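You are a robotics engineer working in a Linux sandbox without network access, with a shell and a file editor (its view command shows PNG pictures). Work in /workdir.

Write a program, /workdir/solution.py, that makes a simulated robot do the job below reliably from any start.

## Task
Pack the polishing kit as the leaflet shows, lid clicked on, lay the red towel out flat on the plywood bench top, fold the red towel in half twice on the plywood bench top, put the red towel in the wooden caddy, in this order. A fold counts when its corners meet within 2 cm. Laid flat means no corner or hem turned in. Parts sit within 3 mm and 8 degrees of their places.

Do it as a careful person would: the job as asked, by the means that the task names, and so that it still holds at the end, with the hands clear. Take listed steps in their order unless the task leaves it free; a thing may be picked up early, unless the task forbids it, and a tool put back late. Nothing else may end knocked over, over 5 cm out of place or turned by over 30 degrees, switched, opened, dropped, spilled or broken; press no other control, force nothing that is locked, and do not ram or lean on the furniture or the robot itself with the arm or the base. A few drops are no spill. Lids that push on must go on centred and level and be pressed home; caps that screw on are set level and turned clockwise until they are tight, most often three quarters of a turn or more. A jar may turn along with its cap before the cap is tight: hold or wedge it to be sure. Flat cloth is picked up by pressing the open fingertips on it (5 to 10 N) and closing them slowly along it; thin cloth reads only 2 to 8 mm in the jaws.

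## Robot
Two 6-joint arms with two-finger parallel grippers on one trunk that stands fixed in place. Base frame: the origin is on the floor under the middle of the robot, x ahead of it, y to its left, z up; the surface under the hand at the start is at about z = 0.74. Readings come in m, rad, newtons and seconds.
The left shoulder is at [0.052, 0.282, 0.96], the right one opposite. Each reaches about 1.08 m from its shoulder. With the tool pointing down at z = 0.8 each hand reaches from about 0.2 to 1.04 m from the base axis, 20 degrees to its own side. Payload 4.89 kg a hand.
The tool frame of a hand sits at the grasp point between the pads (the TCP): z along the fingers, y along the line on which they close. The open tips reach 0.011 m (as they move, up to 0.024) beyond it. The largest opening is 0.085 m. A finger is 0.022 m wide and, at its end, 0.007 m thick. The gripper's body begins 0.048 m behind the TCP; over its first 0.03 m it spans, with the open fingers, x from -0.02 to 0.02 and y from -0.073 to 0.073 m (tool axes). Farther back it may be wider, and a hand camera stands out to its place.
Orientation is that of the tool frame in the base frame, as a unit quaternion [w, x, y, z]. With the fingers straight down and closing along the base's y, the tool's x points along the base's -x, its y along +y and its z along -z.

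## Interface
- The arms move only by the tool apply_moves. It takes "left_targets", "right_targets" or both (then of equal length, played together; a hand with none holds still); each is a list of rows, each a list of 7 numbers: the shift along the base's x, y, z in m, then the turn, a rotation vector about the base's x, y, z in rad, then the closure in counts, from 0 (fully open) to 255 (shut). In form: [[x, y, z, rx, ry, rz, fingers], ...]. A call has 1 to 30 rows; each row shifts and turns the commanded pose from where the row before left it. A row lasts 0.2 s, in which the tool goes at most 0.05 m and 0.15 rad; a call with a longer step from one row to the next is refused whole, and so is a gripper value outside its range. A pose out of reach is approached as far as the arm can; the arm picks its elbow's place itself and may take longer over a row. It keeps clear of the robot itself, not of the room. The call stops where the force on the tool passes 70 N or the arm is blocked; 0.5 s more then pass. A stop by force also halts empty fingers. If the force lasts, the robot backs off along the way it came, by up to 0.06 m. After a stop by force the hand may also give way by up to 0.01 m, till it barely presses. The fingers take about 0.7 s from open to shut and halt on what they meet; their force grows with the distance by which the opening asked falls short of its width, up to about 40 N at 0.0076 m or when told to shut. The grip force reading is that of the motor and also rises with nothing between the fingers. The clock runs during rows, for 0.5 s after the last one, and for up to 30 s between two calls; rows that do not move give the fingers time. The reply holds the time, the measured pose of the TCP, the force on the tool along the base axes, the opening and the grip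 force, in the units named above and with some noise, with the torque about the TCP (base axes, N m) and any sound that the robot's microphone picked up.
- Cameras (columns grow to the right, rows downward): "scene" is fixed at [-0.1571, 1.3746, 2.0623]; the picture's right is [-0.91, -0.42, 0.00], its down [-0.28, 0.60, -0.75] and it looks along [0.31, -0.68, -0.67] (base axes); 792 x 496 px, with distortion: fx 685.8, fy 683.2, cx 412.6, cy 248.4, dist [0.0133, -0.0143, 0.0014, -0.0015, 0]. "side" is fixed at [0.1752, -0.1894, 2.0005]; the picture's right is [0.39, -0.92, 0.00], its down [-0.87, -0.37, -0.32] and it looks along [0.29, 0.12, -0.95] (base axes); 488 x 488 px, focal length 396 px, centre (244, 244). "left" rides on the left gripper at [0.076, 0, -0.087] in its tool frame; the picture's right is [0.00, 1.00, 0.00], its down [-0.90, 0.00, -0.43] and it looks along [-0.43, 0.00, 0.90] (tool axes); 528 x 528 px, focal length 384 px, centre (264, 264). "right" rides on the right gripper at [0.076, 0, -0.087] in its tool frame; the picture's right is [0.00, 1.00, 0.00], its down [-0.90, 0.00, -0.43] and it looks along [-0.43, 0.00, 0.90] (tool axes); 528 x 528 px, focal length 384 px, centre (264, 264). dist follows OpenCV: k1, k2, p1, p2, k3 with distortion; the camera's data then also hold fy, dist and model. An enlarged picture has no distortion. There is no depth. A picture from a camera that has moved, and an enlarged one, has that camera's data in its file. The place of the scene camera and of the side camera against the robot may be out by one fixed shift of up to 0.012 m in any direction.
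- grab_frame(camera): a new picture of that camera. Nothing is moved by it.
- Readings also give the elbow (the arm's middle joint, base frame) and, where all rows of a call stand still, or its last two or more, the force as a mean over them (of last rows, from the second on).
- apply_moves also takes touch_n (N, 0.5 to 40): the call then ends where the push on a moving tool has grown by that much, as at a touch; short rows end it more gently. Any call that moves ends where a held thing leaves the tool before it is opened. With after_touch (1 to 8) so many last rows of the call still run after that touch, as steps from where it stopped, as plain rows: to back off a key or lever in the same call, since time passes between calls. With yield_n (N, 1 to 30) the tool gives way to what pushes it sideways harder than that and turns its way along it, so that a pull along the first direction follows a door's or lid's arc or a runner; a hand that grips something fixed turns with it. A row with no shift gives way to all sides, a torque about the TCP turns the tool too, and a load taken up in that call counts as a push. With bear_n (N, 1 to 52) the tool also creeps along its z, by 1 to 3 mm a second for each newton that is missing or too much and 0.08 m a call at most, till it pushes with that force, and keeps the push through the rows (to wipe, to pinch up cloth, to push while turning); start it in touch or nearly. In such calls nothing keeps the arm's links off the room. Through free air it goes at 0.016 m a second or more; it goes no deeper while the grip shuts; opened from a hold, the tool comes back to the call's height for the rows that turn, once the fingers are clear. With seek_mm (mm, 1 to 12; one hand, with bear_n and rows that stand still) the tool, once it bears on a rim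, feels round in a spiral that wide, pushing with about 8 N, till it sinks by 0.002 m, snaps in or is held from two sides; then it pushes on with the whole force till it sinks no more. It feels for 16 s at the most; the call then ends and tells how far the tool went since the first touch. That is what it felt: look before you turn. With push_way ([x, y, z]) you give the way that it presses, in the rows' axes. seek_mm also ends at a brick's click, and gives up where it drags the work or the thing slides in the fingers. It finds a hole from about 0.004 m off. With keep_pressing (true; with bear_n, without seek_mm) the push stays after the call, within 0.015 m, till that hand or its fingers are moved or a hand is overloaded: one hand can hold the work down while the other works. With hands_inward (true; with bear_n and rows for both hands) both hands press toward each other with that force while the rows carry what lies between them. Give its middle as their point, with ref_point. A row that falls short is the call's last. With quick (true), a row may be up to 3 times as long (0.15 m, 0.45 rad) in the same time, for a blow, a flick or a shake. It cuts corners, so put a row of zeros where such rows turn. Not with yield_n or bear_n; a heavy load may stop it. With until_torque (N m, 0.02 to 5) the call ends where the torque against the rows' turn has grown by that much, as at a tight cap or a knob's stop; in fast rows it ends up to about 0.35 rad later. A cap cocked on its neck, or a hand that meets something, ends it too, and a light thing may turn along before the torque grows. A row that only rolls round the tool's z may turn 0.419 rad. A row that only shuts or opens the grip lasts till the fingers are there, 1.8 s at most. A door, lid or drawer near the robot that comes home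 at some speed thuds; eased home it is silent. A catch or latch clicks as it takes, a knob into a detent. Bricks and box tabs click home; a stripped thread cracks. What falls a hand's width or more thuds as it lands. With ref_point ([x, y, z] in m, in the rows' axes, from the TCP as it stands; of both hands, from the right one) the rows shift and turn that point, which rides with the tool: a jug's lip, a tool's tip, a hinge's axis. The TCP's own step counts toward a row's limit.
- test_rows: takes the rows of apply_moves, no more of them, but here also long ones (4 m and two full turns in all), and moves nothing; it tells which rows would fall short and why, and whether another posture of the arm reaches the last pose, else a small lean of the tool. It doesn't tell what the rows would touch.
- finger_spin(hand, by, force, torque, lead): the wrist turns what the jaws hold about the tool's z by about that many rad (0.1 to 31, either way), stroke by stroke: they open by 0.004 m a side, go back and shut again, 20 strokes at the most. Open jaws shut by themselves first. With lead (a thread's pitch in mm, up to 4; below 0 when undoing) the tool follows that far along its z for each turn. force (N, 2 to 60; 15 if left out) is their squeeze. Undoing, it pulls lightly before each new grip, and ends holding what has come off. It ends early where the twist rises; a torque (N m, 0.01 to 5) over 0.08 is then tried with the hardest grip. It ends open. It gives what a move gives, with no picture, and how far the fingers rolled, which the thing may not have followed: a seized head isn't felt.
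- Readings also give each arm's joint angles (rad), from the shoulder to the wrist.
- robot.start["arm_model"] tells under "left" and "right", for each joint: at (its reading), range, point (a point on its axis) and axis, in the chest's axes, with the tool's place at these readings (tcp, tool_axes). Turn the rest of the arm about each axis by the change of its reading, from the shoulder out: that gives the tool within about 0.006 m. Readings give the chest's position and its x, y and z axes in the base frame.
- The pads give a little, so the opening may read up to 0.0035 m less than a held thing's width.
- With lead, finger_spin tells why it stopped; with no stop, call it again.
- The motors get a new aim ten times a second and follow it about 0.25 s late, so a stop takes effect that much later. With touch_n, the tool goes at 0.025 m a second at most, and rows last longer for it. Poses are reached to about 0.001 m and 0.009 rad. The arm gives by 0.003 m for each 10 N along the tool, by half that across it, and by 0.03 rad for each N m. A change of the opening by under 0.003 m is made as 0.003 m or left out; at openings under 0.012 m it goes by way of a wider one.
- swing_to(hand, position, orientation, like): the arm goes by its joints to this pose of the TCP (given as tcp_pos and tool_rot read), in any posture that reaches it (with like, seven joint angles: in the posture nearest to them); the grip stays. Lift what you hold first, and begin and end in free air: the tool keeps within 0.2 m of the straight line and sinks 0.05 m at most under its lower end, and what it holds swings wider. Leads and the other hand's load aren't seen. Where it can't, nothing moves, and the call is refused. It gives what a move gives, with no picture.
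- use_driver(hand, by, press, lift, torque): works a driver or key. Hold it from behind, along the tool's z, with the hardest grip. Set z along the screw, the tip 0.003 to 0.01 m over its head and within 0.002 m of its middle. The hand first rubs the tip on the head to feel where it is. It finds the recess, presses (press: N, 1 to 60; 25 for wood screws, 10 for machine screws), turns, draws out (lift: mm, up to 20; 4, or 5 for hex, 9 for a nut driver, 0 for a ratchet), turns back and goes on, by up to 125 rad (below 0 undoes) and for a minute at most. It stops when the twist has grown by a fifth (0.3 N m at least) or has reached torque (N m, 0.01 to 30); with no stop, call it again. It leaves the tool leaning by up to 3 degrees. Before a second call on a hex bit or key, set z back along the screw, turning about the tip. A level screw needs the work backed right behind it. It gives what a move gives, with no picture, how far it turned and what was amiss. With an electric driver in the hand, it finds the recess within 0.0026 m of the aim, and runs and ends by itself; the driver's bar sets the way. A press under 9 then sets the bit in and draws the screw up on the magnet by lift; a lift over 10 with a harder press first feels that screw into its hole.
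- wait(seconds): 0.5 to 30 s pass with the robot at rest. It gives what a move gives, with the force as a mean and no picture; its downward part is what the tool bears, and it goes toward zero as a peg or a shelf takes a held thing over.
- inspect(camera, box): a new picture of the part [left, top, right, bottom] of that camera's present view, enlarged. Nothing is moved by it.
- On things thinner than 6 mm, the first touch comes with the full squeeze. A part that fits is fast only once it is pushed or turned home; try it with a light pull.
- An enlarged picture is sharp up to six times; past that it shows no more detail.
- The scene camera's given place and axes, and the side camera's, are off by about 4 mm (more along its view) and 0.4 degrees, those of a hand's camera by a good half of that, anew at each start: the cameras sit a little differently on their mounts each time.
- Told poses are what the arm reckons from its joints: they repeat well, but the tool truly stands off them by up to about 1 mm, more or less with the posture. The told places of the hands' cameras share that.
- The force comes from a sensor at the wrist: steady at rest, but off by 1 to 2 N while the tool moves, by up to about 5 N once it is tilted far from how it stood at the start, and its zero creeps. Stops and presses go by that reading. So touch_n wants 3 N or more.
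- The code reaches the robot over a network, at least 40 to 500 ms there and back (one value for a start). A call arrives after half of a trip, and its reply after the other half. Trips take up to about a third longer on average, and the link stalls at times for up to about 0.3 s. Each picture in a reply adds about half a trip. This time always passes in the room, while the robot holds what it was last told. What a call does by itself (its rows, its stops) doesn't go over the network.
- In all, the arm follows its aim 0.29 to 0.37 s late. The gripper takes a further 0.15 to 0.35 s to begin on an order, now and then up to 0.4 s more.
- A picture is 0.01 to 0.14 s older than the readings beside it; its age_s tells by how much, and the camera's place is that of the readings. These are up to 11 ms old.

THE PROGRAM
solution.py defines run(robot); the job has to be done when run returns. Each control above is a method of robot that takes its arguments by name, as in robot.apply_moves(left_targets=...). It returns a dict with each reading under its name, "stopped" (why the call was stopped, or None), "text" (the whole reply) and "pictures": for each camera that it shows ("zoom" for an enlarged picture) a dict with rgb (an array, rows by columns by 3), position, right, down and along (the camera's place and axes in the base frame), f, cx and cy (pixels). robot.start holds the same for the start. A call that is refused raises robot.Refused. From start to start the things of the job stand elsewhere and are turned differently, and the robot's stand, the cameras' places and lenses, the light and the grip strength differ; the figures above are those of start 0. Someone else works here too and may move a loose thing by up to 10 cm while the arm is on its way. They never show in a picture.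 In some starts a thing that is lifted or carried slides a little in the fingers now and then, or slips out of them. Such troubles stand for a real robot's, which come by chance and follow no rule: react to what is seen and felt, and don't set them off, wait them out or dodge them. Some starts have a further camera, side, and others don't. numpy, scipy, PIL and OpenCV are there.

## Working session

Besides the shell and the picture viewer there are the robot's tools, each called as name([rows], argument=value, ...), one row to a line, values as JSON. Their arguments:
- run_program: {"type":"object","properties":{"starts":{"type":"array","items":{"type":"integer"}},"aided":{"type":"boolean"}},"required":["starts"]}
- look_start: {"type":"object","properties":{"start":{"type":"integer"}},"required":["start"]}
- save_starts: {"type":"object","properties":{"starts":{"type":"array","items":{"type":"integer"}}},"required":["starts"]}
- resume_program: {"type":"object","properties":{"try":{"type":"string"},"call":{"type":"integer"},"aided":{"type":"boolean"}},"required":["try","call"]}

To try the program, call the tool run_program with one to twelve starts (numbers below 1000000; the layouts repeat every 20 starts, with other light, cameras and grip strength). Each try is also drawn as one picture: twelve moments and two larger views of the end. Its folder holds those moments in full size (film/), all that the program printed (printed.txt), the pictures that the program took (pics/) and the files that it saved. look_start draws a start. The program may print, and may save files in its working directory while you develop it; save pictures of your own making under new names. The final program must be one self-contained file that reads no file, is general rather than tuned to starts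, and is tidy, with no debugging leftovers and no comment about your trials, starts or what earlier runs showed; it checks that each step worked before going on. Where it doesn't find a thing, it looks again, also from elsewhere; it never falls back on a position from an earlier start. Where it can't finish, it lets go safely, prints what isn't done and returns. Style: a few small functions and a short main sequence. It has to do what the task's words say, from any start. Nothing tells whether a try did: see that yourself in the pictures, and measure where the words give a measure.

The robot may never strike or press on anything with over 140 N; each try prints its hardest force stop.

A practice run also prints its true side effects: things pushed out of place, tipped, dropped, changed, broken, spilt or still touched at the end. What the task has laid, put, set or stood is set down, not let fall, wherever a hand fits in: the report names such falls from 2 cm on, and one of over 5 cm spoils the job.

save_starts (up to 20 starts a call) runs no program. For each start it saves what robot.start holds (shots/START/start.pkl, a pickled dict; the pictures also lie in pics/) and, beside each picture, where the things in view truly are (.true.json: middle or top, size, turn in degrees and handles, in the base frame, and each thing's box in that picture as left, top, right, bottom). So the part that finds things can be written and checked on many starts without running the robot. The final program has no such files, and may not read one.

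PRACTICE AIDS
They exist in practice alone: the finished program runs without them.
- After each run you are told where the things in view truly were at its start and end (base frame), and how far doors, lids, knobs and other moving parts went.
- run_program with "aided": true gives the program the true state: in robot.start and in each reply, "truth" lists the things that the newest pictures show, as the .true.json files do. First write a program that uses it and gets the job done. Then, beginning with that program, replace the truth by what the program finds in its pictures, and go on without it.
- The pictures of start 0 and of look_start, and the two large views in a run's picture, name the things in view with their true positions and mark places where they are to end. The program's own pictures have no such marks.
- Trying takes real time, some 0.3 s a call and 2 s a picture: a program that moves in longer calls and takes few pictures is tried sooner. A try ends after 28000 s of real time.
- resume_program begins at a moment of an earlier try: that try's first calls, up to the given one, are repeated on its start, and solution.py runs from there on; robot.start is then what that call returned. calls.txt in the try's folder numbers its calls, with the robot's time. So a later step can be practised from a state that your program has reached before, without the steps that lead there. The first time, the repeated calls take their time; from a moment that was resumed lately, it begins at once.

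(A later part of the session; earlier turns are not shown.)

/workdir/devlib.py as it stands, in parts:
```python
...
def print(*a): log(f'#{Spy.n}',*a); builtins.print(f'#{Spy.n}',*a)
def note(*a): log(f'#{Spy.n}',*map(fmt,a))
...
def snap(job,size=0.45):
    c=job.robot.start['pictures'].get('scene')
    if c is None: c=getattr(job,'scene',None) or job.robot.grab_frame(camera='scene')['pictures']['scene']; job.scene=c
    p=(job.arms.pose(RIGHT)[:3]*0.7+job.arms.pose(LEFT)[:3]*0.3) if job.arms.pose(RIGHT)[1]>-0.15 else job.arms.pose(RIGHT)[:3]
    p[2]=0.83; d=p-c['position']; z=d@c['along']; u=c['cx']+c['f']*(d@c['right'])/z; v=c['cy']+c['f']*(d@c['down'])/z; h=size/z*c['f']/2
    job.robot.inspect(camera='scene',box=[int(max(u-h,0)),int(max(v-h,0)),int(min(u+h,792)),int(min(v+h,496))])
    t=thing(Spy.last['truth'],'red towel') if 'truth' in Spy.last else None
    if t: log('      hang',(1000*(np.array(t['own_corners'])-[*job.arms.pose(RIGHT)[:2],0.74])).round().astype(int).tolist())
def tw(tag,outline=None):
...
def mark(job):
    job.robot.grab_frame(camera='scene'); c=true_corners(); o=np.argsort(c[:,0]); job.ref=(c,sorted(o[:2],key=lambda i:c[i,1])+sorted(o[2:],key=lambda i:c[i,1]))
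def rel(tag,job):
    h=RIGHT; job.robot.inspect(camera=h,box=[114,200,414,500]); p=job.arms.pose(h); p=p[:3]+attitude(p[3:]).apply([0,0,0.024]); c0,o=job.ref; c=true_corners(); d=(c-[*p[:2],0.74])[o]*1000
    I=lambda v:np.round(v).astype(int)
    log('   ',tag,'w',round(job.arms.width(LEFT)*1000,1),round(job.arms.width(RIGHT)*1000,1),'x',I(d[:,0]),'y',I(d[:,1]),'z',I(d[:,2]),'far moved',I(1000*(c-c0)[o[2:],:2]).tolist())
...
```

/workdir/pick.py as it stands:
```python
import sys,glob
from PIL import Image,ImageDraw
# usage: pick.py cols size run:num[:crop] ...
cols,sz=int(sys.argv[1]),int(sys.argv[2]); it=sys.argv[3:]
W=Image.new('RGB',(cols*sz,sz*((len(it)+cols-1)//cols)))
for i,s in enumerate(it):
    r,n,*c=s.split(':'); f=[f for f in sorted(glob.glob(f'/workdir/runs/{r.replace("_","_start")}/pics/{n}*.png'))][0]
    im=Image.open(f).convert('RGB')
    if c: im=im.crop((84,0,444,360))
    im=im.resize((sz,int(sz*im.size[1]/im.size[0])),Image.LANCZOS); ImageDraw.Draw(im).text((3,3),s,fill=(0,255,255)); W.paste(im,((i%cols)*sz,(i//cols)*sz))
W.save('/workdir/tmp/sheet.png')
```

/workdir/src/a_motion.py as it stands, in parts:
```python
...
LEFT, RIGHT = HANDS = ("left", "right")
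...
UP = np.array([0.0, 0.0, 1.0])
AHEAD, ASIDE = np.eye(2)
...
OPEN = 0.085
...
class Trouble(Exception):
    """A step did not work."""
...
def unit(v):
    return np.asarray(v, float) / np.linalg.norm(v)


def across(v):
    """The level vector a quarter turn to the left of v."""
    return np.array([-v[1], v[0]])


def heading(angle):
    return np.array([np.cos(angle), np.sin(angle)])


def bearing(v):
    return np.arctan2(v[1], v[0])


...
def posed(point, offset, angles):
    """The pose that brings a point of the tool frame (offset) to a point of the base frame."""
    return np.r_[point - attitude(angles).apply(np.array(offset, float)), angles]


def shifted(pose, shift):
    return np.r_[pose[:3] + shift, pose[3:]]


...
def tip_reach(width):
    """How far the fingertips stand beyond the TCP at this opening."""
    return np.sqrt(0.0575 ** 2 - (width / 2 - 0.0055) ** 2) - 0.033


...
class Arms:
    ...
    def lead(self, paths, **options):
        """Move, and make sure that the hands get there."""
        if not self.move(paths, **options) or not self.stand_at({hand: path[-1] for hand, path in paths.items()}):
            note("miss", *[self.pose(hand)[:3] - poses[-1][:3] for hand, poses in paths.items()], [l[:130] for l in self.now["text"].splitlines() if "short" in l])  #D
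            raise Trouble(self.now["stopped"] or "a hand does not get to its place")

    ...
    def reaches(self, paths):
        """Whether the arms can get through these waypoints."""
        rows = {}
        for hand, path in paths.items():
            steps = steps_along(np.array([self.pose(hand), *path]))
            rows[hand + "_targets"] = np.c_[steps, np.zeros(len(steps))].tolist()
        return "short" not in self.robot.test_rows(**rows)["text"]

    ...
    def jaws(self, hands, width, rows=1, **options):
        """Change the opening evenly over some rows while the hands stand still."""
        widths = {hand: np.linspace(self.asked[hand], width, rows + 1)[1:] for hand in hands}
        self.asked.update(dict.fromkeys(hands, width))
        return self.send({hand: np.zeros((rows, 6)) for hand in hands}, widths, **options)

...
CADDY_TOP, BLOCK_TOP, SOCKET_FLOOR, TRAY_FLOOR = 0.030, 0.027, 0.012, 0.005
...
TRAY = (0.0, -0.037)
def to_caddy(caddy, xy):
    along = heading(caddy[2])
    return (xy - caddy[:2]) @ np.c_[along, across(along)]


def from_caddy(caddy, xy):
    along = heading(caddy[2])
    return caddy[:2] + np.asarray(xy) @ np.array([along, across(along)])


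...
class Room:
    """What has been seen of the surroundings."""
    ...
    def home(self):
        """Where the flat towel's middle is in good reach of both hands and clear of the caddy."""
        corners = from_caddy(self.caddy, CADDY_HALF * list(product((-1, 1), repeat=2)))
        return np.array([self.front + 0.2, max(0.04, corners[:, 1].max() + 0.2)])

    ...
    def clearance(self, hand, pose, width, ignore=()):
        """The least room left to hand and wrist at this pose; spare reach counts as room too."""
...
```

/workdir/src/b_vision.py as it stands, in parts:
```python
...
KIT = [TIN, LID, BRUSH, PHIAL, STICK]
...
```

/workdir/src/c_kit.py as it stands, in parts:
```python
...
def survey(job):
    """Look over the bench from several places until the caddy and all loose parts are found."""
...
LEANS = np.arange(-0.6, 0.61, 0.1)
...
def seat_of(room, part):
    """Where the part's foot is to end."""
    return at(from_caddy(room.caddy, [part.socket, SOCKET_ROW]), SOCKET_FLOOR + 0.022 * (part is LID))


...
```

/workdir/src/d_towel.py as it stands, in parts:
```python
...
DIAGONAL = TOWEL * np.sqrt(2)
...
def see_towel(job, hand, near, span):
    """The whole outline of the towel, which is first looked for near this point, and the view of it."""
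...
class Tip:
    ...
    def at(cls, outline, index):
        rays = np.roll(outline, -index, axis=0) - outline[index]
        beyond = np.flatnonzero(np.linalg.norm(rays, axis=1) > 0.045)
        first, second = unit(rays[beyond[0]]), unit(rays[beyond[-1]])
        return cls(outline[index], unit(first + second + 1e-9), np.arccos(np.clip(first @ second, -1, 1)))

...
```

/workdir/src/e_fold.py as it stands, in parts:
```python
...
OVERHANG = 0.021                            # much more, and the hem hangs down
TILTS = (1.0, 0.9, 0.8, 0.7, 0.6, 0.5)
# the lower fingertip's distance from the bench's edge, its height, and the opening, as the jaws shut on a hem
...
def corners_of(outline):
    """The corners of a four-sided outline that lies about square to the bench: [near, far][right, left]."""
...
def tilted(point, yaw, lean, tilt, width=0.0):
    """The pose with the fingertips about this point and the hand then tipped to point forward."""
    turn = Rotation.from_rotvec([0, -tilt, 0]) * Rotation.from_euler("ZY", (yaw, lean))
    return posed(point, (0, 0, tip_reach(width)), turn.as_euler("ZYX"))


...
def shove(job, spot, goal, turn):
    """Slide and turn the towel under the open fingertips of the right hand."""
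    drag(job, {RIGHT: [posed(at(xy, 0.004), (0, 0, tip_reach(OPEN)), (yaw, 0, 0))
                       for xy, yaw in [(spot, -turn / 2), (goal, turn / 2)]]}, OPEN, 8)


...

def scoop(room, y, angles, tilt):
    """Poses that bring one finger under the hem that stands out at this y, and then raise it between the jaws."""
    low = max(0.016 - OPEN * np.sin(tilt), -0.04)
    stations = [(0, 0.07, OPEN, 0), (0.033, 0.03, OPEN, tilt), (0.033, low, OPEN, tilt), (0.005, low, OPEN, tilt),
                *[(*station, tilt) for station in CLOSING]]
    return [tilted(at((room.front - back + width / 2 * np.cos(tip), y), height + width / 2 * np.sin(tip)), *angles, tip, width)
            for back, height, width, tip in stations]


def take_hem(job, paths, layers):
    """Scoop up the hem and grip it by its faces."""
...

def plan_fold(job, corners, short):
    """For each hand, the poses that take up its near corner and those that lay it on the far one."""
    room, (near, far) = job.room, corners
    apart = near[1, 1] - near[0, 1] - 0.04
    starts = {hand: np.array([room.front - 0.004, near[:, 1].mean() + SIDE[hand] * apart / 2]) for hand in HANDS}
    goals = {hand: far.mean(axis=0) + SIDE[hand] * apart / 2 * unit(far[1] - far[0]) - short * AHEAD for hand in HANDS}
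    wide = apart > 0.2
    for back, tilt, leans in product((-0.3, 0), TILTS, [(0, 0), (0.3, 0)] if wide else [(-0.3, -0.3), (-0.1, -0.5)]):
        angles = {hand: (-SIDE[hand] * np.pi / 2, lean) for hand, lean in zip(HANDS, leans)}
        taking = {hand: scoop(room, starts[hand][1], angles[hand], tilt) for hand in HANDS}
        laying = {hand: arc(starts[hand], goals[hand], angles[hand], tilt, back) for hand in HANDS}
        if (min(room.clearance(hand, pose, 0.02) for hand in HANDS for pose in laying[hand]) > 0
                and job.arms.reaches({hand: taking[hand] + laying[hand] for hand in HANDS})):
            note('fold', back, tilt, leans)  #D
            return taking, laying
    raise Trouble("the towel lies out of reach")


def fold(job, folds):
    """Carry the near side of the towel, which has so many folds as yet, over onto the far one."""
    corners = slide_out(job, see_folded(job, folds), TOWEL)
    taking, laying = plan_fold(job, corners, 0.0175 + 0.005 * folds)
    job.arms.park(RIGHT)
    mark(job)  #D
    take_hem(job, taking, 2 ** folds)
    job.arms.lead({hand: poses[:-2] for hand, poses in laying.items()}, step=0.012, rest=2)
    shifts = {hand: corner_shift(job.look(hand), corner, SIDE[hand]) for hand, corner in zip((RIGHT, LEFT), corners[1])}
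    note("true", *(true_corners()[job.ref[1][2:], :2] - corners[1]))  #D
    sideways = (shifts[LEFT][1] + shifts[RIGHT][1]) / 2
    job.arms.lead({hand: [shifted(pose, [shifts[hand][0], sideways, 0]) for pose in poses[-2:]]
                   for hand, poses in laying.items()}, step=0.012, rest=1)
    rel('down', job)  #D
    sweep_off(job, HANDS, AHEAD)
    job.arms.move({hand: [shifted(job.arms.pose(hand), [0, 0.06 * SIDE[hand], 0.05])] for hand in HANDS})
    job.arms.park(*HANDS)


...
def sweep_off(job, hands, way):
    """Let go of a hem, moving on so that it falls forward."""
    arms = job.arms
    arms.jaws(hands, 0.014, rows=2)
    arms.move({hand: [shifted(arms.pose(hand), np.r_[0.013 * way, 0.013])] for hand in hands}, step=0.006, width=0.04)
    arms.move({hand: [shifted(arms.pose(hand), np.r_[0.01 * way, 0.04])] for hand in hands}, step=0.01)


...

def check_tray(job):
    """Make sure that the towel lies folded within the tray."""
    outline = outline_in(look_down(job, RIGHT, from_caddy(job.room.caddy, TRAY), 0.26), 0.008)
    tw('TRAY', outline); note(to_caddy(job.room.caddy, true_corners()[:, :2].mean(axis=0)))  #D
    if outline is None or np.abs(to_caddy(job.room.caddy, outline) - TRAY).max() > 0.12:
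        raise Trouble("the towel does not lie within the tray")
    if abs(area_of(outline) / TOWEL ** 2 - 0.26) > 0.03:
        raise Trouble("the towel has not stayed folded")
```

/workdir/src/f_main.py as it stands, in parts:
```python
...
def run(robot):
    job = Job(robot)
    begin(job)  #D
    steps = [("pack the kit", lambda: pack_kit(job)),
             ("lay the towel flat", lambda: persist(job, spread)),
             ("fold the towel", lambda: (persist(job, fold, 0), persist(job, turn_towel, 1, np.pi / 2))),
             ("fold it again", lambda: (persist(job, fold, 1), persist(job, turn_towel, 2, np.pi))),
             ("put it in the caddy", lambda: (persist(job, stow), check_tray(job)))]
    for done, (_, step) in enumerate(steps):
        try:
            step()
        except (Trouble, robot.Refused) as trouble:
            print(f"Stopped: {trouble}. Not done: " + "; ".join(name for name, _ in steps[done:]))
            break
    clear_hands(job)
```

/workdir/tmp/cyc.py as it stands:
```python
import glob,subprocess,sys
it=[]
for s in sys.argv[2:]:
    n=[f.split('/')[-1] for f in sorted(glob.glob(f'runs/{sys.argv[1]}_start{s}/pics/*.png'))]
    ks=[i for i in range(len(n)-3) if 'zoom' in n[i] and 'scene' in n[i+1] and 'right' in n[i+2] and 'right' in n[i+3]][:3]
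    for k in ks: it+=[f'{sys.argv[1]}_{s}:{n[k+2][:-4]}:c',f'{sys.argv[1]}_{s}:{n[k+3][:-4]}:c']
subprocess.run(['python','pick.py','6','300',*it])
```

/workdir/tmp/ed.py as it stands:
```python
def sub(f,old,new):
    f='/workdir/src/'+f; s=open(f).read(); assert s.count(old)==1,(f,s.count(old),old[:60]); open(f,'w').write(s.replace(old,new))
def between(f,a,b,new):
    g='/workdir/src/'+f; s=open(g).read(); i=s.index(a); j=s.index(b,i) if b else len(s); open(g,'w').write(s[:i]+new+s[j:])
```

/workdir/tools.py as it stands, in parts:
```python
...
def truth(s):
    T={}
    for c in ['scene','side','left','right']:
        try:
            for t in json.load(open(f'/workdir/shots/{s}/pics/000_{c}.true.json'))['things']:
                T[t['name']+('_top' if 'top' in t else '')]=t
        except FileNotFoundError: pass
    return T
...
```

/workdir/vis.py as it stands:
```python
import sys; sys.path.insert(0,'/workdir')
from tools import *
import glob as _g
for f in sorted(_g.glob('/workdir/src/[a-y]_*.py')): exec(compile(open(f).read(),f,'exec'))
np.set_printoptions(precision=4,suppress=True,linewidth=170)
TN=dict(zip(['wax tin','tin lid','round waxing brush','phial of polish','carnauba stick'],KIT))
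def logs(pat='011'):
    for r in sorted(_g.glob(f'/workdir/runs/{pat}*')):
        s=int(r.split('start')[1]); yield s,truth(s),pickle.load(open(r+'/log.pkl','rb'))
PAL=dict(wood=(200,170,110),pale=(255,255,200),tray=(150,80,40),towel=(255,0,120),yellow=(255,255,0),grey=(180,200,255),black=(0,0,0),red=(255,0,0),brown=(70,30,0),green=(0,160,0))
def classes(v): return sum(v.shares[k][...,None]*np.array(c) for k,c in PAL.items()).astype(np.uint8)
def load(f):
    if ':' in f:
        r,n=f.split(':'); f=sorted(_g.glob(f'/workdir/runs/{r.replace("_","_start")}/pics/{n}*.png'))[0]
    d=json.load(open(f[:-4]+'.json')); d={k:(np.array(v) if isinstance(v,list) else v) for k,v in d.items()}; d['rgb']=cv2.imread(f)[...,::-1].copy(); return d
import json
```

run_program(starts=[50,51,52,53], aided=true)

```text
start 50: the program ran to its end; ended at 714 s after 377 calls; force stops 0; side effects: none; picture: runs/069_start50/film.png
truly, at the start (base frame, m): wooden caddy middle [0.634, -0.356, 0.755], turned 8.0 degrees; wax tin middle [0.715, -0.031, 0.755], turned 105.0 degrees; round waxing brush middle [0.515, -0.144, 0.776], turned 138.0 degrees; phial of polish middle [0.372, 0.093, 0.776], turned 69.0 degrees; carnauba stick middle [0.446, -0.052, 0.765], turned 125.0 degrees; tin lid middle [0.661, -0.138, 0.745], turned 99.0 degrees; red towel middle [0.558, 0.226, 0.744], its own corners [[0.532, 0.185, 0.742], [0.494, 0.005, 0.741], [0.543, 0.265, 0.742], [0.636, 0.444, 0.741]], 68% lying open; plywood bench top top [0.69, 0.015, 0.74], turned -90.0 degrees; wooden caddy top [0.639, -0.392, 0.745], turned 8.0 degrees; leaflet middle [0.907, -0.124, 0.873], turned -94.0 degrees
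truly, at the end (base frame, m): wooden caddy middle [0.634, -0.355, 0.755], turned 8.0 degrees; wax tin middle [0.543, -0.255, 0.767], turned 101.0 degrees; round waxing brush middle [0.605, -0.246, 0.788], turned 138.0 degrees; phial of polish middle [0.659, -0.239, 0.788], turned 69.0 degrees; carnauba stick middle [0.708, -0.232, 0.777], turned 125.0 degrees; tin lid middle [0.543, -0.255, 0.779], turned 168.0 degrees; red towel middle [0.5, 0.038, 0.744], its own corners [[0.395, 0.04, 0.747], [0.383, 0.04, 0.744], [0.384, 0.041, 0.741], [0.408, 0.038, 0.747]], 28% lying open; plywood bench top top [0.69, 0.015, 0.74], turned -90.0 degrees; wooden caddy top [0.64, -0.392, 0.745], turned 8.0 degrees
28 t 0.8 w 4.0 z -3 2 3 1 gap 5 9 a 245 at [-15   2]
33 t 0.8 w 4.0 z 4 8 6 1 gap 8 17 a 251 at [-20   3]
28 t 0.8 w 4.0 z 0 4 -4 -12 gap 17 25 a 258 at [-11   1]
#376 Trying again: end
#377 Trying again: 
#377 Stopped: . Not done: put it in the caddy
spreads 5 slides 3 gaps 1:7 1:8 2:5

start 51: the program ran to its end; ended at 773 s after 368 calls; force stops 0; side effects: none; picture: runs/069_start51/film.png
truly, at the start (base frame, m): wooden caddy middle [0.684, -0.364, 0.755], turned -31.0 degrees; wax tin middle [0.761, -0.022, 0.755], turned -90.0 degrees; round waxing brush middle [0.59, -0.05, 0.776], turned 129.0 degrees; phial of polish middle [0.5, -0.086, 0.776], turned -31.0 degrees; carnauba stick middle [0.521, -0.033, 0.765], turned -73.0 degrees; tin lid middle [0.789, -0.107, 0.745], turned 138.0 degrees; red towel middle [0.668, 0.239, 0.744], its own corners [[0.622, 0.222, 0.742], [0.485, 0.099, 0.741], [0.678, 0.28, 0.742], [0.859, 0.37, 0.741]], 68% lying open; plywood bench top top [0.79, 0.015, 0.74], turned -90.0 degrees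; wooden caddy top [0.665, -0.396, 0.745], turned -31.0 degrees; leaflet middle [1.024, -0.18, 0.873], turned -89.0 degrees
truly, at the end (base frame, m): wooden caddy middle [0.682, -0.363, 0.755], turned -31.0 degrees; wax tin middle [0.675, -0.227, 0.767], turned -79.0 degrees; round waxing brush middle [0.728, -0.259, 0.788], turned 106.0 degrees; phial of polish middle [0.775, -0.288, 0.788], turned -89.0 degrees; carnauba stick middle [0.817, -0.313, 0.777], turned -97.0 degrees; tin lid middle [0.675, -0.227, 0.779], turned 138.0 degrees; red towel middle [0.612, 0.035, 0.745], its own corners [[0.517, 0.036, 0.754], [0.496, 0.04, 0.744], [0.49, 0.032, 0.742], [0.521, 0.03, 0.752]], 27% lying open; plywood bench top top [0.79, 0.015, 0.74], turned -90.0 degrees; wooden caddy top [0.663, -0.394, 0.745], turned -31.0 degrees
28 t 0.8 w 4.0 z -1 -2 -4 0 gap 7 12 a 245 at [-10   1]
33 t 0.8 w 4.0 z 0 -2 -8 -8 gap 11 20 a 249 at [-9  1]
28 t 0.8 w 2.7 z -6 -10 -19 -22 gap 20 31 a 260 at [0 2]
#367 Trying again: end
#368 Trying again: 
#368 Stopped: . Not done: put it in the caddy
spreads 4 slides 3 gaps 1:5 1:6 2:6

start 52: the program ran to its end; ended at 764 s after 341 calls; force stops 0; side effects: none; picture: runs/069_start52/film.png
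truly, at the start (base frame, m): wooden caddy middle [0.763, -0.422, 0.755], turned -11.0 degrees; wax tin middle [0.854, -0.156, 0.755], turned 84.0 degrees; round waxing brush middle [0.613, -0.146, 0.776], turned -63.0 degrees; phial of polish middle [0.722, -0.199, 0.776], turned -74.0 degrees; carnauba stick middle [0.787, -0.037, 0.765], turned 78.0 degrees; tin lid middle [0.703, -0.064, 0.745], turned -180.0 degrees; red towel middle [0.733, 0.164, 0.744], its own corners [[0.695, 0.133, 0.742], [0.604, -0.027, 0.741], [0.73, 0.206, 0.742], [0.874, 0.348, 0.741]], 68% lying open; plywood bench top top [0.84, -0.035, 0.74], turned -90.0 degrees; wooden caddy top [0.756, -0.458, 0.745], turned -11.0 degrees
truly, at the end (base frame, m): wooden caddy middle [0.763, -0.422, 0.755], turned -11.0 degrees; wax tin middle [0.71, -0.297, 0.767], turned 84.0 degrees; round waxing brush middle [0.771, -0.309, 0.788], turned -63.0 degrees; phial of polish middle [0.825, -0.32, 0.788], turned -86.0 degrees; carnauba stick middle [0.872, -0.329, 0.777], turned 78.0 degrees; tin lid middle [0.71, -0.297, 0.779], turned 180.0 degrees; red towel middle [0.586, 0.031, 0.745], its own corners [[0.488, 0.031, 0.748], [0.473, 0.038, 0.745], [0.465, 0.032, 0.738], [0.494, 0.022, 0.75]], 28% lying open; plywood bench top top [0.84, -0.035, 0.74], turned -90.0 degrees; wooden caddy top [0.756, -0.458, 0.745], turned -11.0 degrees
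28 t 0.9 w 3.6 z -5 -4 -9 -8 gap 13 19 a 247 at [-10   1]
33 t 0.9 w 3.6 z 3 -2 -12 -12 gap 19 29 a 254 at [-9  0]
#340 Trying again: the hem does not lie flat between the fingers
#341 Trying again: 
#341 Stopped: . Not done: put it in the caddy
spreads 5 slides 3 gaps 1:4 1:4 2:13

start 53: the program ran to its end; ended at 756 s after 369 calls; force stops 0; side effects: none; picture: runs/069_start53/film.png
truly, at the start (base frame, m): wooden caddy middle [0.678, -0.313, 0.755], turned -90.0 degrees; wax tin middle [0.824, -0.116, 0.755], turned -46.0 degrees; round waxing brush middle [0.561, -0.14, 0.776], turned -112.0 degrees; phial of polish middle [0.627, -0.086, 0.776], turned 107.0 degrees; carnauba stick middle [0.667, -0.155, 0.765], turned 68.0 degrees; tin lid middle [0.721, -0.086, 0.745], turned 87.0 degrees; red towel middle [0.69, 0.194, 0.744], its own corners [[0.659, 0.155, 0.742], [0.603, -0.019, 0.741], [0.678, 0.234, 0.742], [0.789, 0.402, 0.741]], 68% lying open; plywood bench top top [0.84, -0.035, 0.74], turned -90.0 degrees; wooden caddy top [0.641, -0.313, 0.745], turned -90.0 degrees; leaflet middle [0.997, -0.235, 0.873], turned -97.0 degrees
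truly, at the end (base frame, m): wooden caddy middle [0.678, -0.313, 0.755], turned -90.0 degrees; wax tin middle [0.79, -0.235, 0.767], turned -46.0 degrees; round waxing brush middle [0.789, -0.298, 0.788], turned 168.0 degrees; phial of polish middle [0.79, -0.353, 0.788], turned 20.0 degrees; carnauba stick middle [0.79, -0.401, 0.777], turned 45.0 degrees; tin lid middle [0.79, -0.235, 0.779], turned 87.0 degrees; red towel middle [0.655, 0.034, 0.745], its own corners [[0.558, 0.032, 0.755], [0.541, 0.039, 0.744], [0.534, 0.036, 0.741], [0.568, 0.028, 0.751]], 27% lying open; plywood bench top top [0.84, -0.035, 0.74], turned -90.0 degrees; wooden caddy top [0.641, -0.313, 0.745], turned -90.0 degrees
28 t 0.9 w 4.0 z -5 -3 -2 -2 gap 9 10 a 247 at [-11   3]
33 t 0.9 w 4.0 z 4 2 -1 -3 gap 10 18 a 253 at [-17   3]
28 t 0.9 w 3.6 z -2 -6 -13 -18 gap 18 34 a 258 at [-7  0]
#368 Trying again: end
#369 Trying again: 
#369 Stopped: . Not done: put it in the caddy
spreads 5 slides 4 gaps 1:5 1:5 2:9
```

```bash
cd /workdir; python tmp/cyc.py 069 50 51 52 53; for s in 50 51 52 53; do grep -E "corner|true \[ *-?[0-9. -]*\] \[|before|FOLDS [12].*GAP|down w" runs/069_start$s/log.txt | sed 's/  */ /g; s/open.*GAP/GAP/; s/far moved.*//' | cut -c1-100 | tr '\n' '|'; echo; done
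```

```text
#216 corner 0.879 [-1.2 -6.8]|#217 corner 0.910 [-0.7 4.6]|#217 true [-1.1 -7.7] [0.6 5.1]| down w 1.4 2.2 x [ 5 3 20 14] y [-22 298 -25 304] z [32 37 1 1] |#226 FOLDS 1 GAP 7 [[4, 1], [7, -3]]|#233 FOLDS 1 GAP 8 [[0, 5], [4, 7]]|#260 corner 0.886 [-1. 7.]|#261 corner 0.923 [-5.9 7.5]|#261 true [ -2. 161.3] [-4.7 8.6]| down w 2.5 2.5 x [ 2 3 21 21] y [136 143 139 142] z [32 30 1 3] |#270 FOLDS 2 GAP 5 [[-1, 3], [0, 5], [-1, 0]]|#286 before [-26 -28 -30 -26] [3 0 0 2] [-1 1 2 5]|#320 before [-31 -33 -32 -25] [ 2 -1 -1 1] [-10 -6 0 5]|#354 before [-27 -29 -22 -12] [ 1 -1 0 0] [-4 2 5 6]|
#49 inhand tin lid 0.751 [ 0.5 -1.2 0. ] true [-3.4 -0.2 0.2] [10.]|#120 inhand wax stick 0.872 [ 1.4 -0.7 0. ] true [-2.5 -0.6 0.6] [51.]|#121 down wax stick 0.011|#207 corner 0.908 [ 5.8 -5.7]|#208 corner 0.915 [ 7.3 10.7]|#208 true [ 7.9 -4.5] [ 5.1 10.1]| down w 1.7 1.7 x [ 6 2 20 16] y [-27 299 -24 302] z [27 23 1 1] |#217 FOLDS 1 GAP 5 [[-4, -4], [-4, -3]]|#224 FOLDS 1 GAP 6 [[4, -5], [2, -5]]|#249 corner 0.800 [-0.1 -1. ]|#250 corner 0.817 [3. 4.4]|#250 true [ 2.6 156. ] [-0.9 3.3]| down w 2.3 3.2 x [ 6 6 27 23] y [132 137 133 138] z [24 26 2 1] |#259 FOLDS 2 GAP 6 [[4, -5], [1, -6], [-1, -1]]|#275 before [-26 -25 -22 -24] [-2 4 2 -3] [-2 0 3 5]|#310 before [-28 -24 -19 -17] [-7 0 -2 -7] [-2 1 6 7]|#345 before [-21 -17 -5 -1] [-8 -1 -5 -9] [-1 2 6 7]|
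#46 inhand tin lid 0.816 [-1.2 -0.1 0. ] true [-2.2 -0.2 -3. ] [10.]|#203 corner 0.898 [ 5.9 -5.3]|#204 corner 0.920 [ 7. 12.6]|#204 true [ 8. -4.4] [ 5.4 11.2]| down w 1.6 1.6 x [ 7 5 21 18] y [-25 301 -25 301] z [28 24 1 1] |#213 FOLDS 1 GAP 4 [[-4, -2], [-3, -1]]|#220 FOLDS 1 GAP 4 [[2, -4], [0, -3]]|#240 corner 0.681 [ 0.6 -0.7]|#241 corner 0.867 [5.4 4.5]|#241 true [ 7.2 156.7] [2.3 1.6]| down w 2.3 2.3 x [ 9 7 29 27] y [136 139 134 137] z [22 22 2 1] |#250 FOLDS 2 GAP 13 [[2, -3], [-5, -1], [-10, 2]]|#266 before [-23 -21 -19 -18] [ 0 5 -2 -8] [0 2 5 6]|#298 before [-29 -26 -17 -13] [ -6 -1 -7 -14] [-2 3 7 9]|#329 before [-21 -16 1 6] [ -6 -2 -8 -17] [0 4 9 9]|
#104 inhand phial 0.560 [ 1. -0.5 -0. ] true [ 1.2 -0.4 1.7] [72.]|#222 corner 0.893 [ 2.8 -3.9]|#223 corner 0.919 [2.1 6.3]|#223 true [ 2.3 -3.5] [4.2 6.6]| down w 1.9 1.6 x [ 5 1 17 19] y [-25 299 -24 302] z [25 30 1 1] |#232 FOLDS 1 GAP 5 [[-4, -3], [2, -2]]|#239 FOLDS 1 GAP 5 [[3, -4], [3, 2]]|#259 corner 0.721 [2.9 2.7]|#260 corner 0.840 [-0.4 3.8]|#260 true [ 3.6 158.1] [-2.1 4.1]| down w 2.4 3.2 x [ 2 1 25 22] y [138 140 134 138] z [30 26 2 1] |#269 FOLDS 2 GAP 9 [[4, -4], [-1, 3], [-3, 3]]|#285 before [-24 -24 -26 -24] [ 1 6 -3 -3] [0 2 4 8]|#316 before [-31 -29 -27 -23] [-5 0 -7 -9] [-5 1 4 10]|#347 before [-25 -21 -14 -7] [ -4 1 -7 -10] [-2 3 5 9]|
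```

View /workdir/tmp/sheet.png

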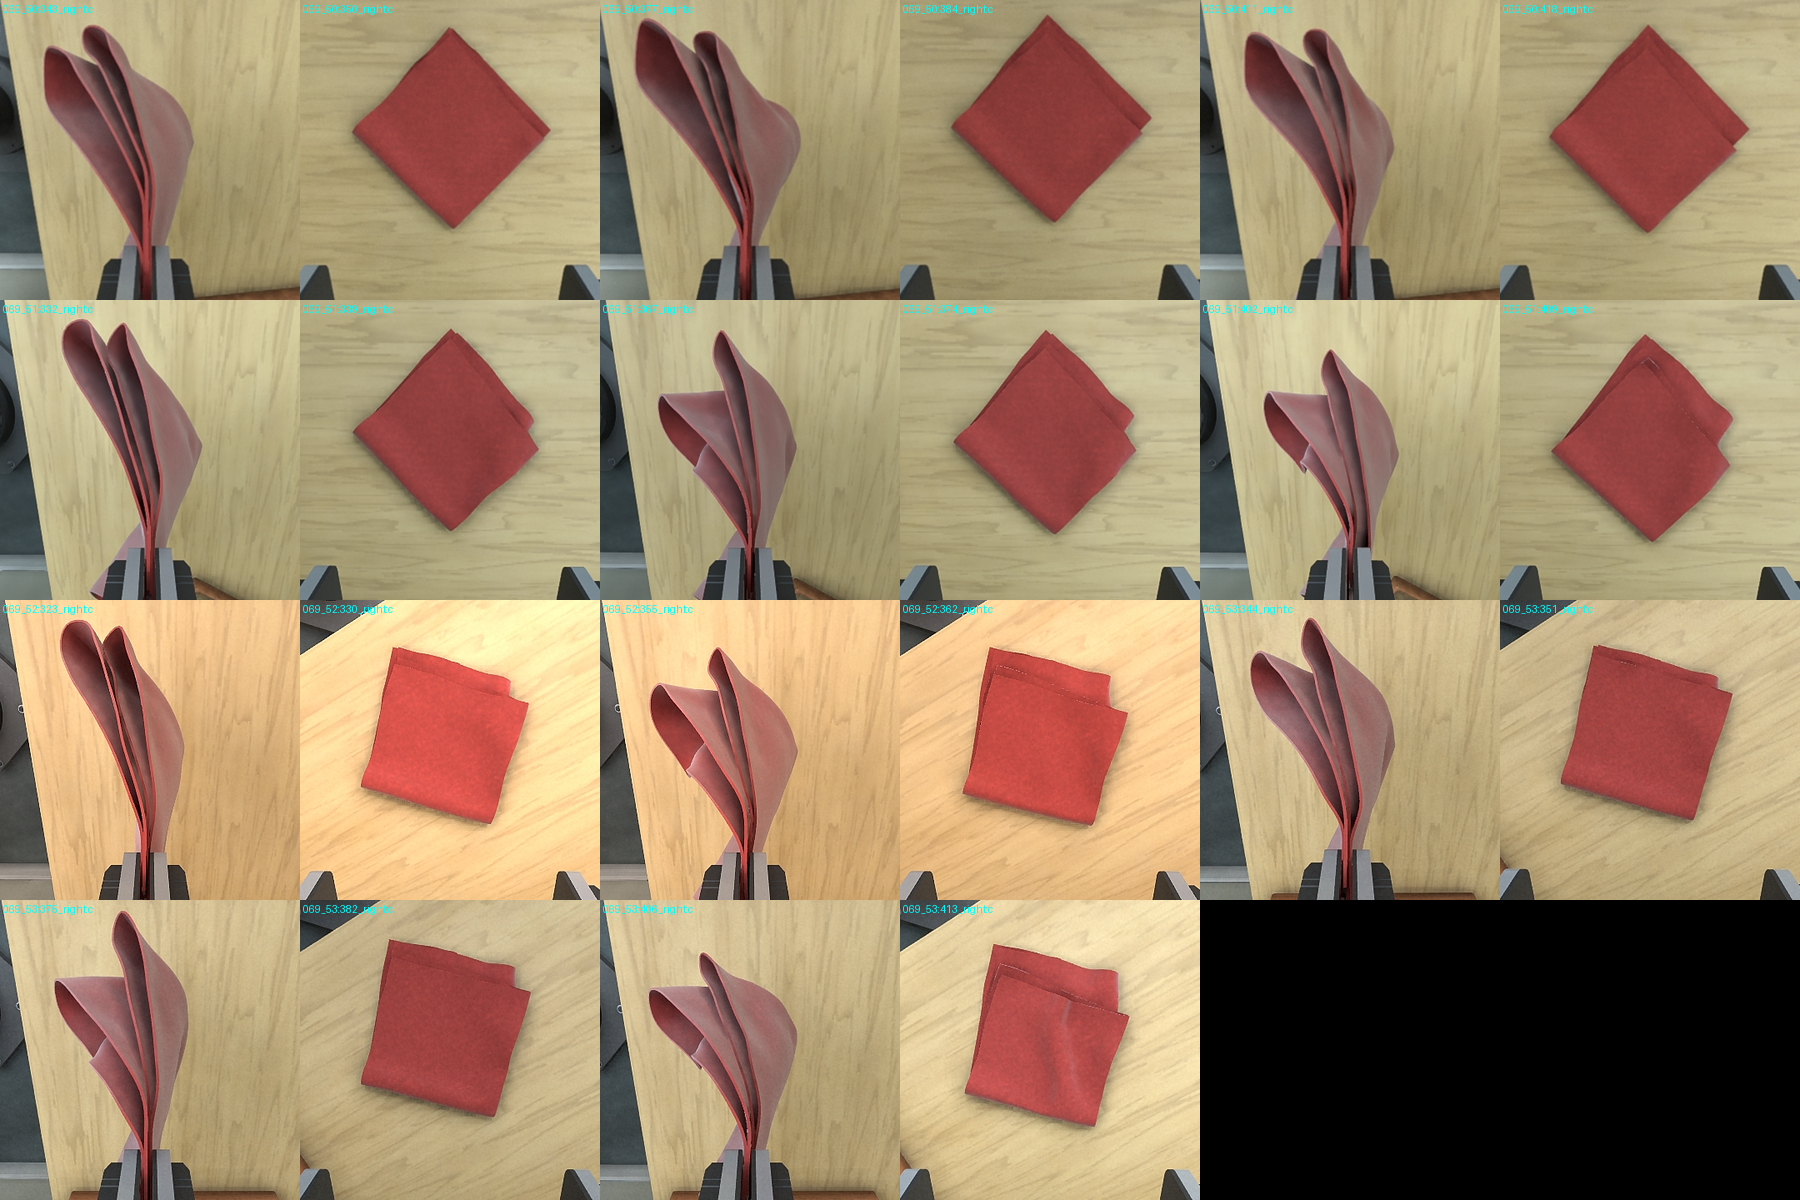

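```bash
cd /workdir
cd tmp; cat > e1.py <<'E'
from ed import *
f='e_fold.py'
sub(f,"(0.033, 0.03, OPEN, tilt), (0.033, low, OPEN, tilt)","(out + 0.012, 0.03, OPEN, tilt), (out + 0.012, low, OPEN, tilt)")
sub(f,'''def scoop(room, y, angles, tilt):
    """Poses that bring one finger under the hem that stands out at this y, and then raise it between the jaws."""''','''def scoop(room, y, out, angles, tilt):
    """Poses that bring one finger under the hem that stands so far out at this y, and raise it between the jaws."""''')
sub(f,"scoop(room, starts[hand][1], angles[hand], tilt)","scoop(room, starts[hand][1], OVERHANG, angles[hand], tilt)")
sub(f,"plan_fold(job, corners, 0.0175 + 0.005 * folds)","plan_fold(job, corners)")
sub(f,"def plan_fold(job, corners, short):","def plan_fold(job, corners):")
sub(f,"- short * AHEAD for hand","- FALL * AHEAD for hand")
sub(f,"TILTS = (","FALL = 0.0175                               # how far beyond the fingertips a hem lands\nTILTS = (")
sub(f,"sideways = (shifts[LEFT][1] + shifts[RIGHT][1]) / 2","sideways = (shifts[LEFT][1] + shifts[RIGHT][1]) / 2 + CREEP * folds")
sub(f,"TILTS = (","CREEP = 0.003                               # carrying draws the upper half this far back from the corners\nTILTS = (")
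between(f,"SLING = ","def check_tray",'''PEAK = 0.028                                # how far the four corners stand out over the bench's edge
SLING = 0.2                                 # how far the folded towel hangs below the fingertips


def slide_corners_out(job):
    """Slide the folded towel, which lies with its four corners toward the robot, out to the edge; give their y."""
    middle = job.room.home()
    goal = np.array([job.room.front - PEAK + 0.003 * job.room.setbacks, middle[1]])
    for _ in range(5):
        outline, _ = see_towel(job, RIGHT, middle, 0.27)
        near, _, _, far = sorted(corners_of(outline).reshape(4, 2), key=lambda corner: corner[0])
        way, middle = unit(far - near), goal + DIAGONAL / 4 * AHEAD
        tw('FOLDS 2', outline); note("diamond", near - goal, way)  #D
        if (np.abs(near - goal) < (0.003, 0.015)).all() and abs(way[1]) < 0.08:
            return near[1]
        shove(job, near + 0.1 * way, goal + 0.1 * AHEAD, -bearing(way))
    raise Trouble("the towel does not slide to the bench's edge")


def rate_layings(room):
    """Ways of laying the towel along a diagonal of the tray: (worth, angles for taking it, poses, direction)."""
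    stations = [(-0.135, SLING + 0.04), (-0.125, SLING + 0.003), (-0.1, SLING - 0.008), (-0.07, SLING - 0.033),
                (0.04, 0.06), (0.078, 0.014)]
    for quarter, sense, lean, tilt in product(range(-4, 5), (-1, 1), LEANS, (0.3, 0.15, 0, -0.15, -0.3)):
        yaw = room.caddy[2] + (quarter + 0.5) * np.pi / 2
        way = sense * across(heading(yaw))
        if abs(yaw) < 2.2:
            turn = Rotation.from_rotvec(tilt * np.r_[across(way), 0]) * Rotation.from_euler("ZY", (yaw, lean))
            poses = [posed(at(from_caddy(room.caddy, TRAY) + ahead * way, TRAY_FLOOR + height), (0, 0, tip_reach(0.0)),
                           turn.as_euler("ZYX")) for ahead, height in stations]
            past_parts = way @ across(heading(room.caddy[2])) < 0
            worth = (min(0.015, *(room.clearance(RIGHT, pose, 0.03) for pose in poses)) - 0.004 * past_parts
                     - 0.02 * abs(lean) - 0.01 * abs(tilt - 0.3) - 0.001 * abs(yaw - sense * np.pi / 2))
            yield worth, (sense * np.pi / 2, lean), poses, way


def plan_laying(job):
    for worth, angles, poses, way in sorted(rate_layings(job.room), key=lambda option: -option[0])[:40]:
        if job.arms.reaches({RIGHT: [shifted(poses[0], 0.06 * UP), *poses]}):
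            note('stow', float(worth), way, poses[-1][3:])  #D
            return angles, poses, way
    raise Trouble("the caddy's tray is out of reach")


def stow(job):
    """Take the folded towel by its four corners and lay it in the caddy's tray."""
    arms, room = job.arms, job.room
    spot = np.array([room.front - 0.004, slide_corners_out(job)])
    mark(job)  #D
    survey(job)
    angles, laying, way = plan_laying(job)
    scoops = {tilt: {RIGHT: scoop(room, spot[1], PEAK, angles, tilt)} for tilt in TILTS}
    tilt = next((tilt for tilt in TILTS if arms.reaches(scoops[tilt])), TILTS[-1])
    take_hem(job, scoops[tilt], 4)
    arms.lead({RIGHT: [tilted(at(spot + ahead * AHEAD, height), *angles, tip) for ahead, height, tip in
                       [(0.005, 0.025, tilt), (0.1, 0.16, 0.2), (0.16, SLING + 0.03, 0), (0.16, SLING + 0.1, 0)]]},
              step=0.015)
    rel('hang %.1f' % tilt, job)  #D
    arms.lead({RIGHT: [shifted(laying[0], 0.06 * UP), laying[0]]}, step=0.02, rest=4)
    snap(job)  #D
    arms.lead({RIGHT: laying[1:]}, step=0.012)
    sweep_off(job, [RIGHT], way)


''')
sub('f_main.py',"turn_towel, 2, np.pi)","turn_towel, 2, 0.75 * np.pi)")
E
python e1.py; cd ..; cat > tmp/pl.py <<'E'
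from vis import *
import time
for s in range(20):
    T=truth(s); b=T['plywood bench top_top']; c=T['wooden caddy']
    room=Room(front=b['top'][0]-0.35,wall=b['top'][1]-0.595); room.leaflet=room.front+0.46; room.caddy=np.array([*c['centre'][:2],np.radians(c['yaw'])]); room.places={p:(seat_of(room,p),UP) for p in KIT}
    t=time.time(); w=sorted(rate_layings(room),key=lambda o:-o[0]); x=w[0]
    print(s,room.caddy.round(2),'worth %.3f'%x[0],'clear %.3f'%min(room.clearance(RIGHT,p,0.03) for p in x[2]),'lean %.1f'%x[1][1],'sense',np.sign(x[1][0]),'ang',x[2][0][3:].round(1),'local',to_caddy(np.array([0,0,room.caddy[2]]),x[3]).round(1),'%.1fs'%(time.time()-t))
E
./py tmp/pl.py
```

```text
0 [ 0.6  -0.32 -1.68] worth 0.011 clear 0.015 lean -0.0 sense 1.0 ang [-0.9 -0.  -0.1] local [-0.7  0.7] 0.6s
1 [ 0.75 -0.36 -0.03] worth 0.008 clear 0.010 lean -0.0 sense 1.0 ang [-0.8 -0.  -0.3] local [0.7 0.7] 0.6s
2 [ 0.62 -0.34  0.1 ] worth 0.004 clear 0.016 lean -0.0 sense -1.0 ang [-0.7  0.  -0.3] local [-0.7 -0.7] 0.6s
3 [ 0.71 -0.33  0.21] worth 0.004 clear 0.007 lean 0.1 sense 1.0 ang [ 1.   0.1 -0.3] local [-0.7  0.7] 1.0s
4 [ 0.72 -0.37 -0.33] worth 0.002 clear 0.016 lean 0.3 sense 1.0 ang [2.  0.3 0. ] local [-0.7 -0.7] 0.9s
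5 [ 0.76 -0.48  1.54] worth 0.011 clear 0.020 lean -0.0 sense -1.0 ang [-0.8  0.   0. ] local [-0.7  0.7] 0.6s
6 [ 0.75 -0.42  1.54] worth 0.011 clear 0.020 lean -0.0 sense -1.0 ang [-0.8  0.   0. ] local [-0.7  0.7] 0.7s
7 [ 0.69 -0.27 -1.59] worth 0.011 clear 0.015 lean -0.0 sense -1.0 ang [0.8 0.  0.1] local [0.7 0.7] 0.6s
8 [ 0.72 -0.29  1.82] worth 0.013 clear 0.015 lean -0.0 sense -1.0 ang [-2.1  0.   0.2] local [0.7 0.7] 1.0s
9 [ 0.82 -0.5   0.14] worth -0.003 clear 0.020 lean 0.3 sense -1.0 ang [ 0.8  0.3 -0.3] local [ 0.7 -0.7] 0.6s
10 [ 0.63 -0.36  0.14] worth 0.001 clear 0.015 lean 0.1 sense -1.0 ang [ 0.9  0.1 -0.3] local [ 0.7 -0.7] 0.7s
11 [ 0.68 -0.36 -0.54] worth 0.005 clear 0.017 lean 0.2 sense -1.0 ang [1.8 0.2 0. ] local [0.7 0.7] 0.9s
12 [ 0.76 -0.42 -0.19] worth 0.001 clear 0.014 lean 0.3 sense 1.0 ang [2.2 0.3 0. ] local [-0.7 -0.7] 0.9s
13 [ 0.68 -0.31 -1.57] worth 0.011 clear 0.015 lean -0.0 sense 1.0 ang [-0.8 -0.  -0.1] local [-0.7  0.7] 0.6s
14 [ 0.57 -0.34 -2.02] worth 0.011 clear 0.015 lean -0.0 sense 1.0 ang [-1.2  0.  -0.2] local [-0.7  0.7] 0.9s
15 [ 0.72 -0.36 -1.8 ] worth 0.011 clear 0.015 lean -0.0 sense 1.0 ang [-1.   0.  -0.1] local [-0.7  0.7] 0.9s
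16 [ 0.58 -0.33 -2.13] worth 0.011 clear 0.015 lean -0.0 sense 1.0 ang [-1.3 -0.  -0.1] local [-0.7  0.7] 0.9s
17 [ 0.68 -0.38  0.31] worth 0.000 clear 0.010 lean 0.4 sense 1.0 ang [ 1.   0.4 -0.2] local [-0.7  0.7] 0.9s
18 [ 0.8  -0.44  0.05] worth 0.004 clear 0.016 lean -0.1 sense -1.0 ang [-0.7 -0.1 -0.2] local [-0.7 -0.7] 0.7s
19 [ 0.67 -0.38  0.4 ] worth 0.004 clear 0.015 lean 0.4 sense 1.0 ang [1.2 0.4 0. ] local [-0.7  0.7] 0.9s
```

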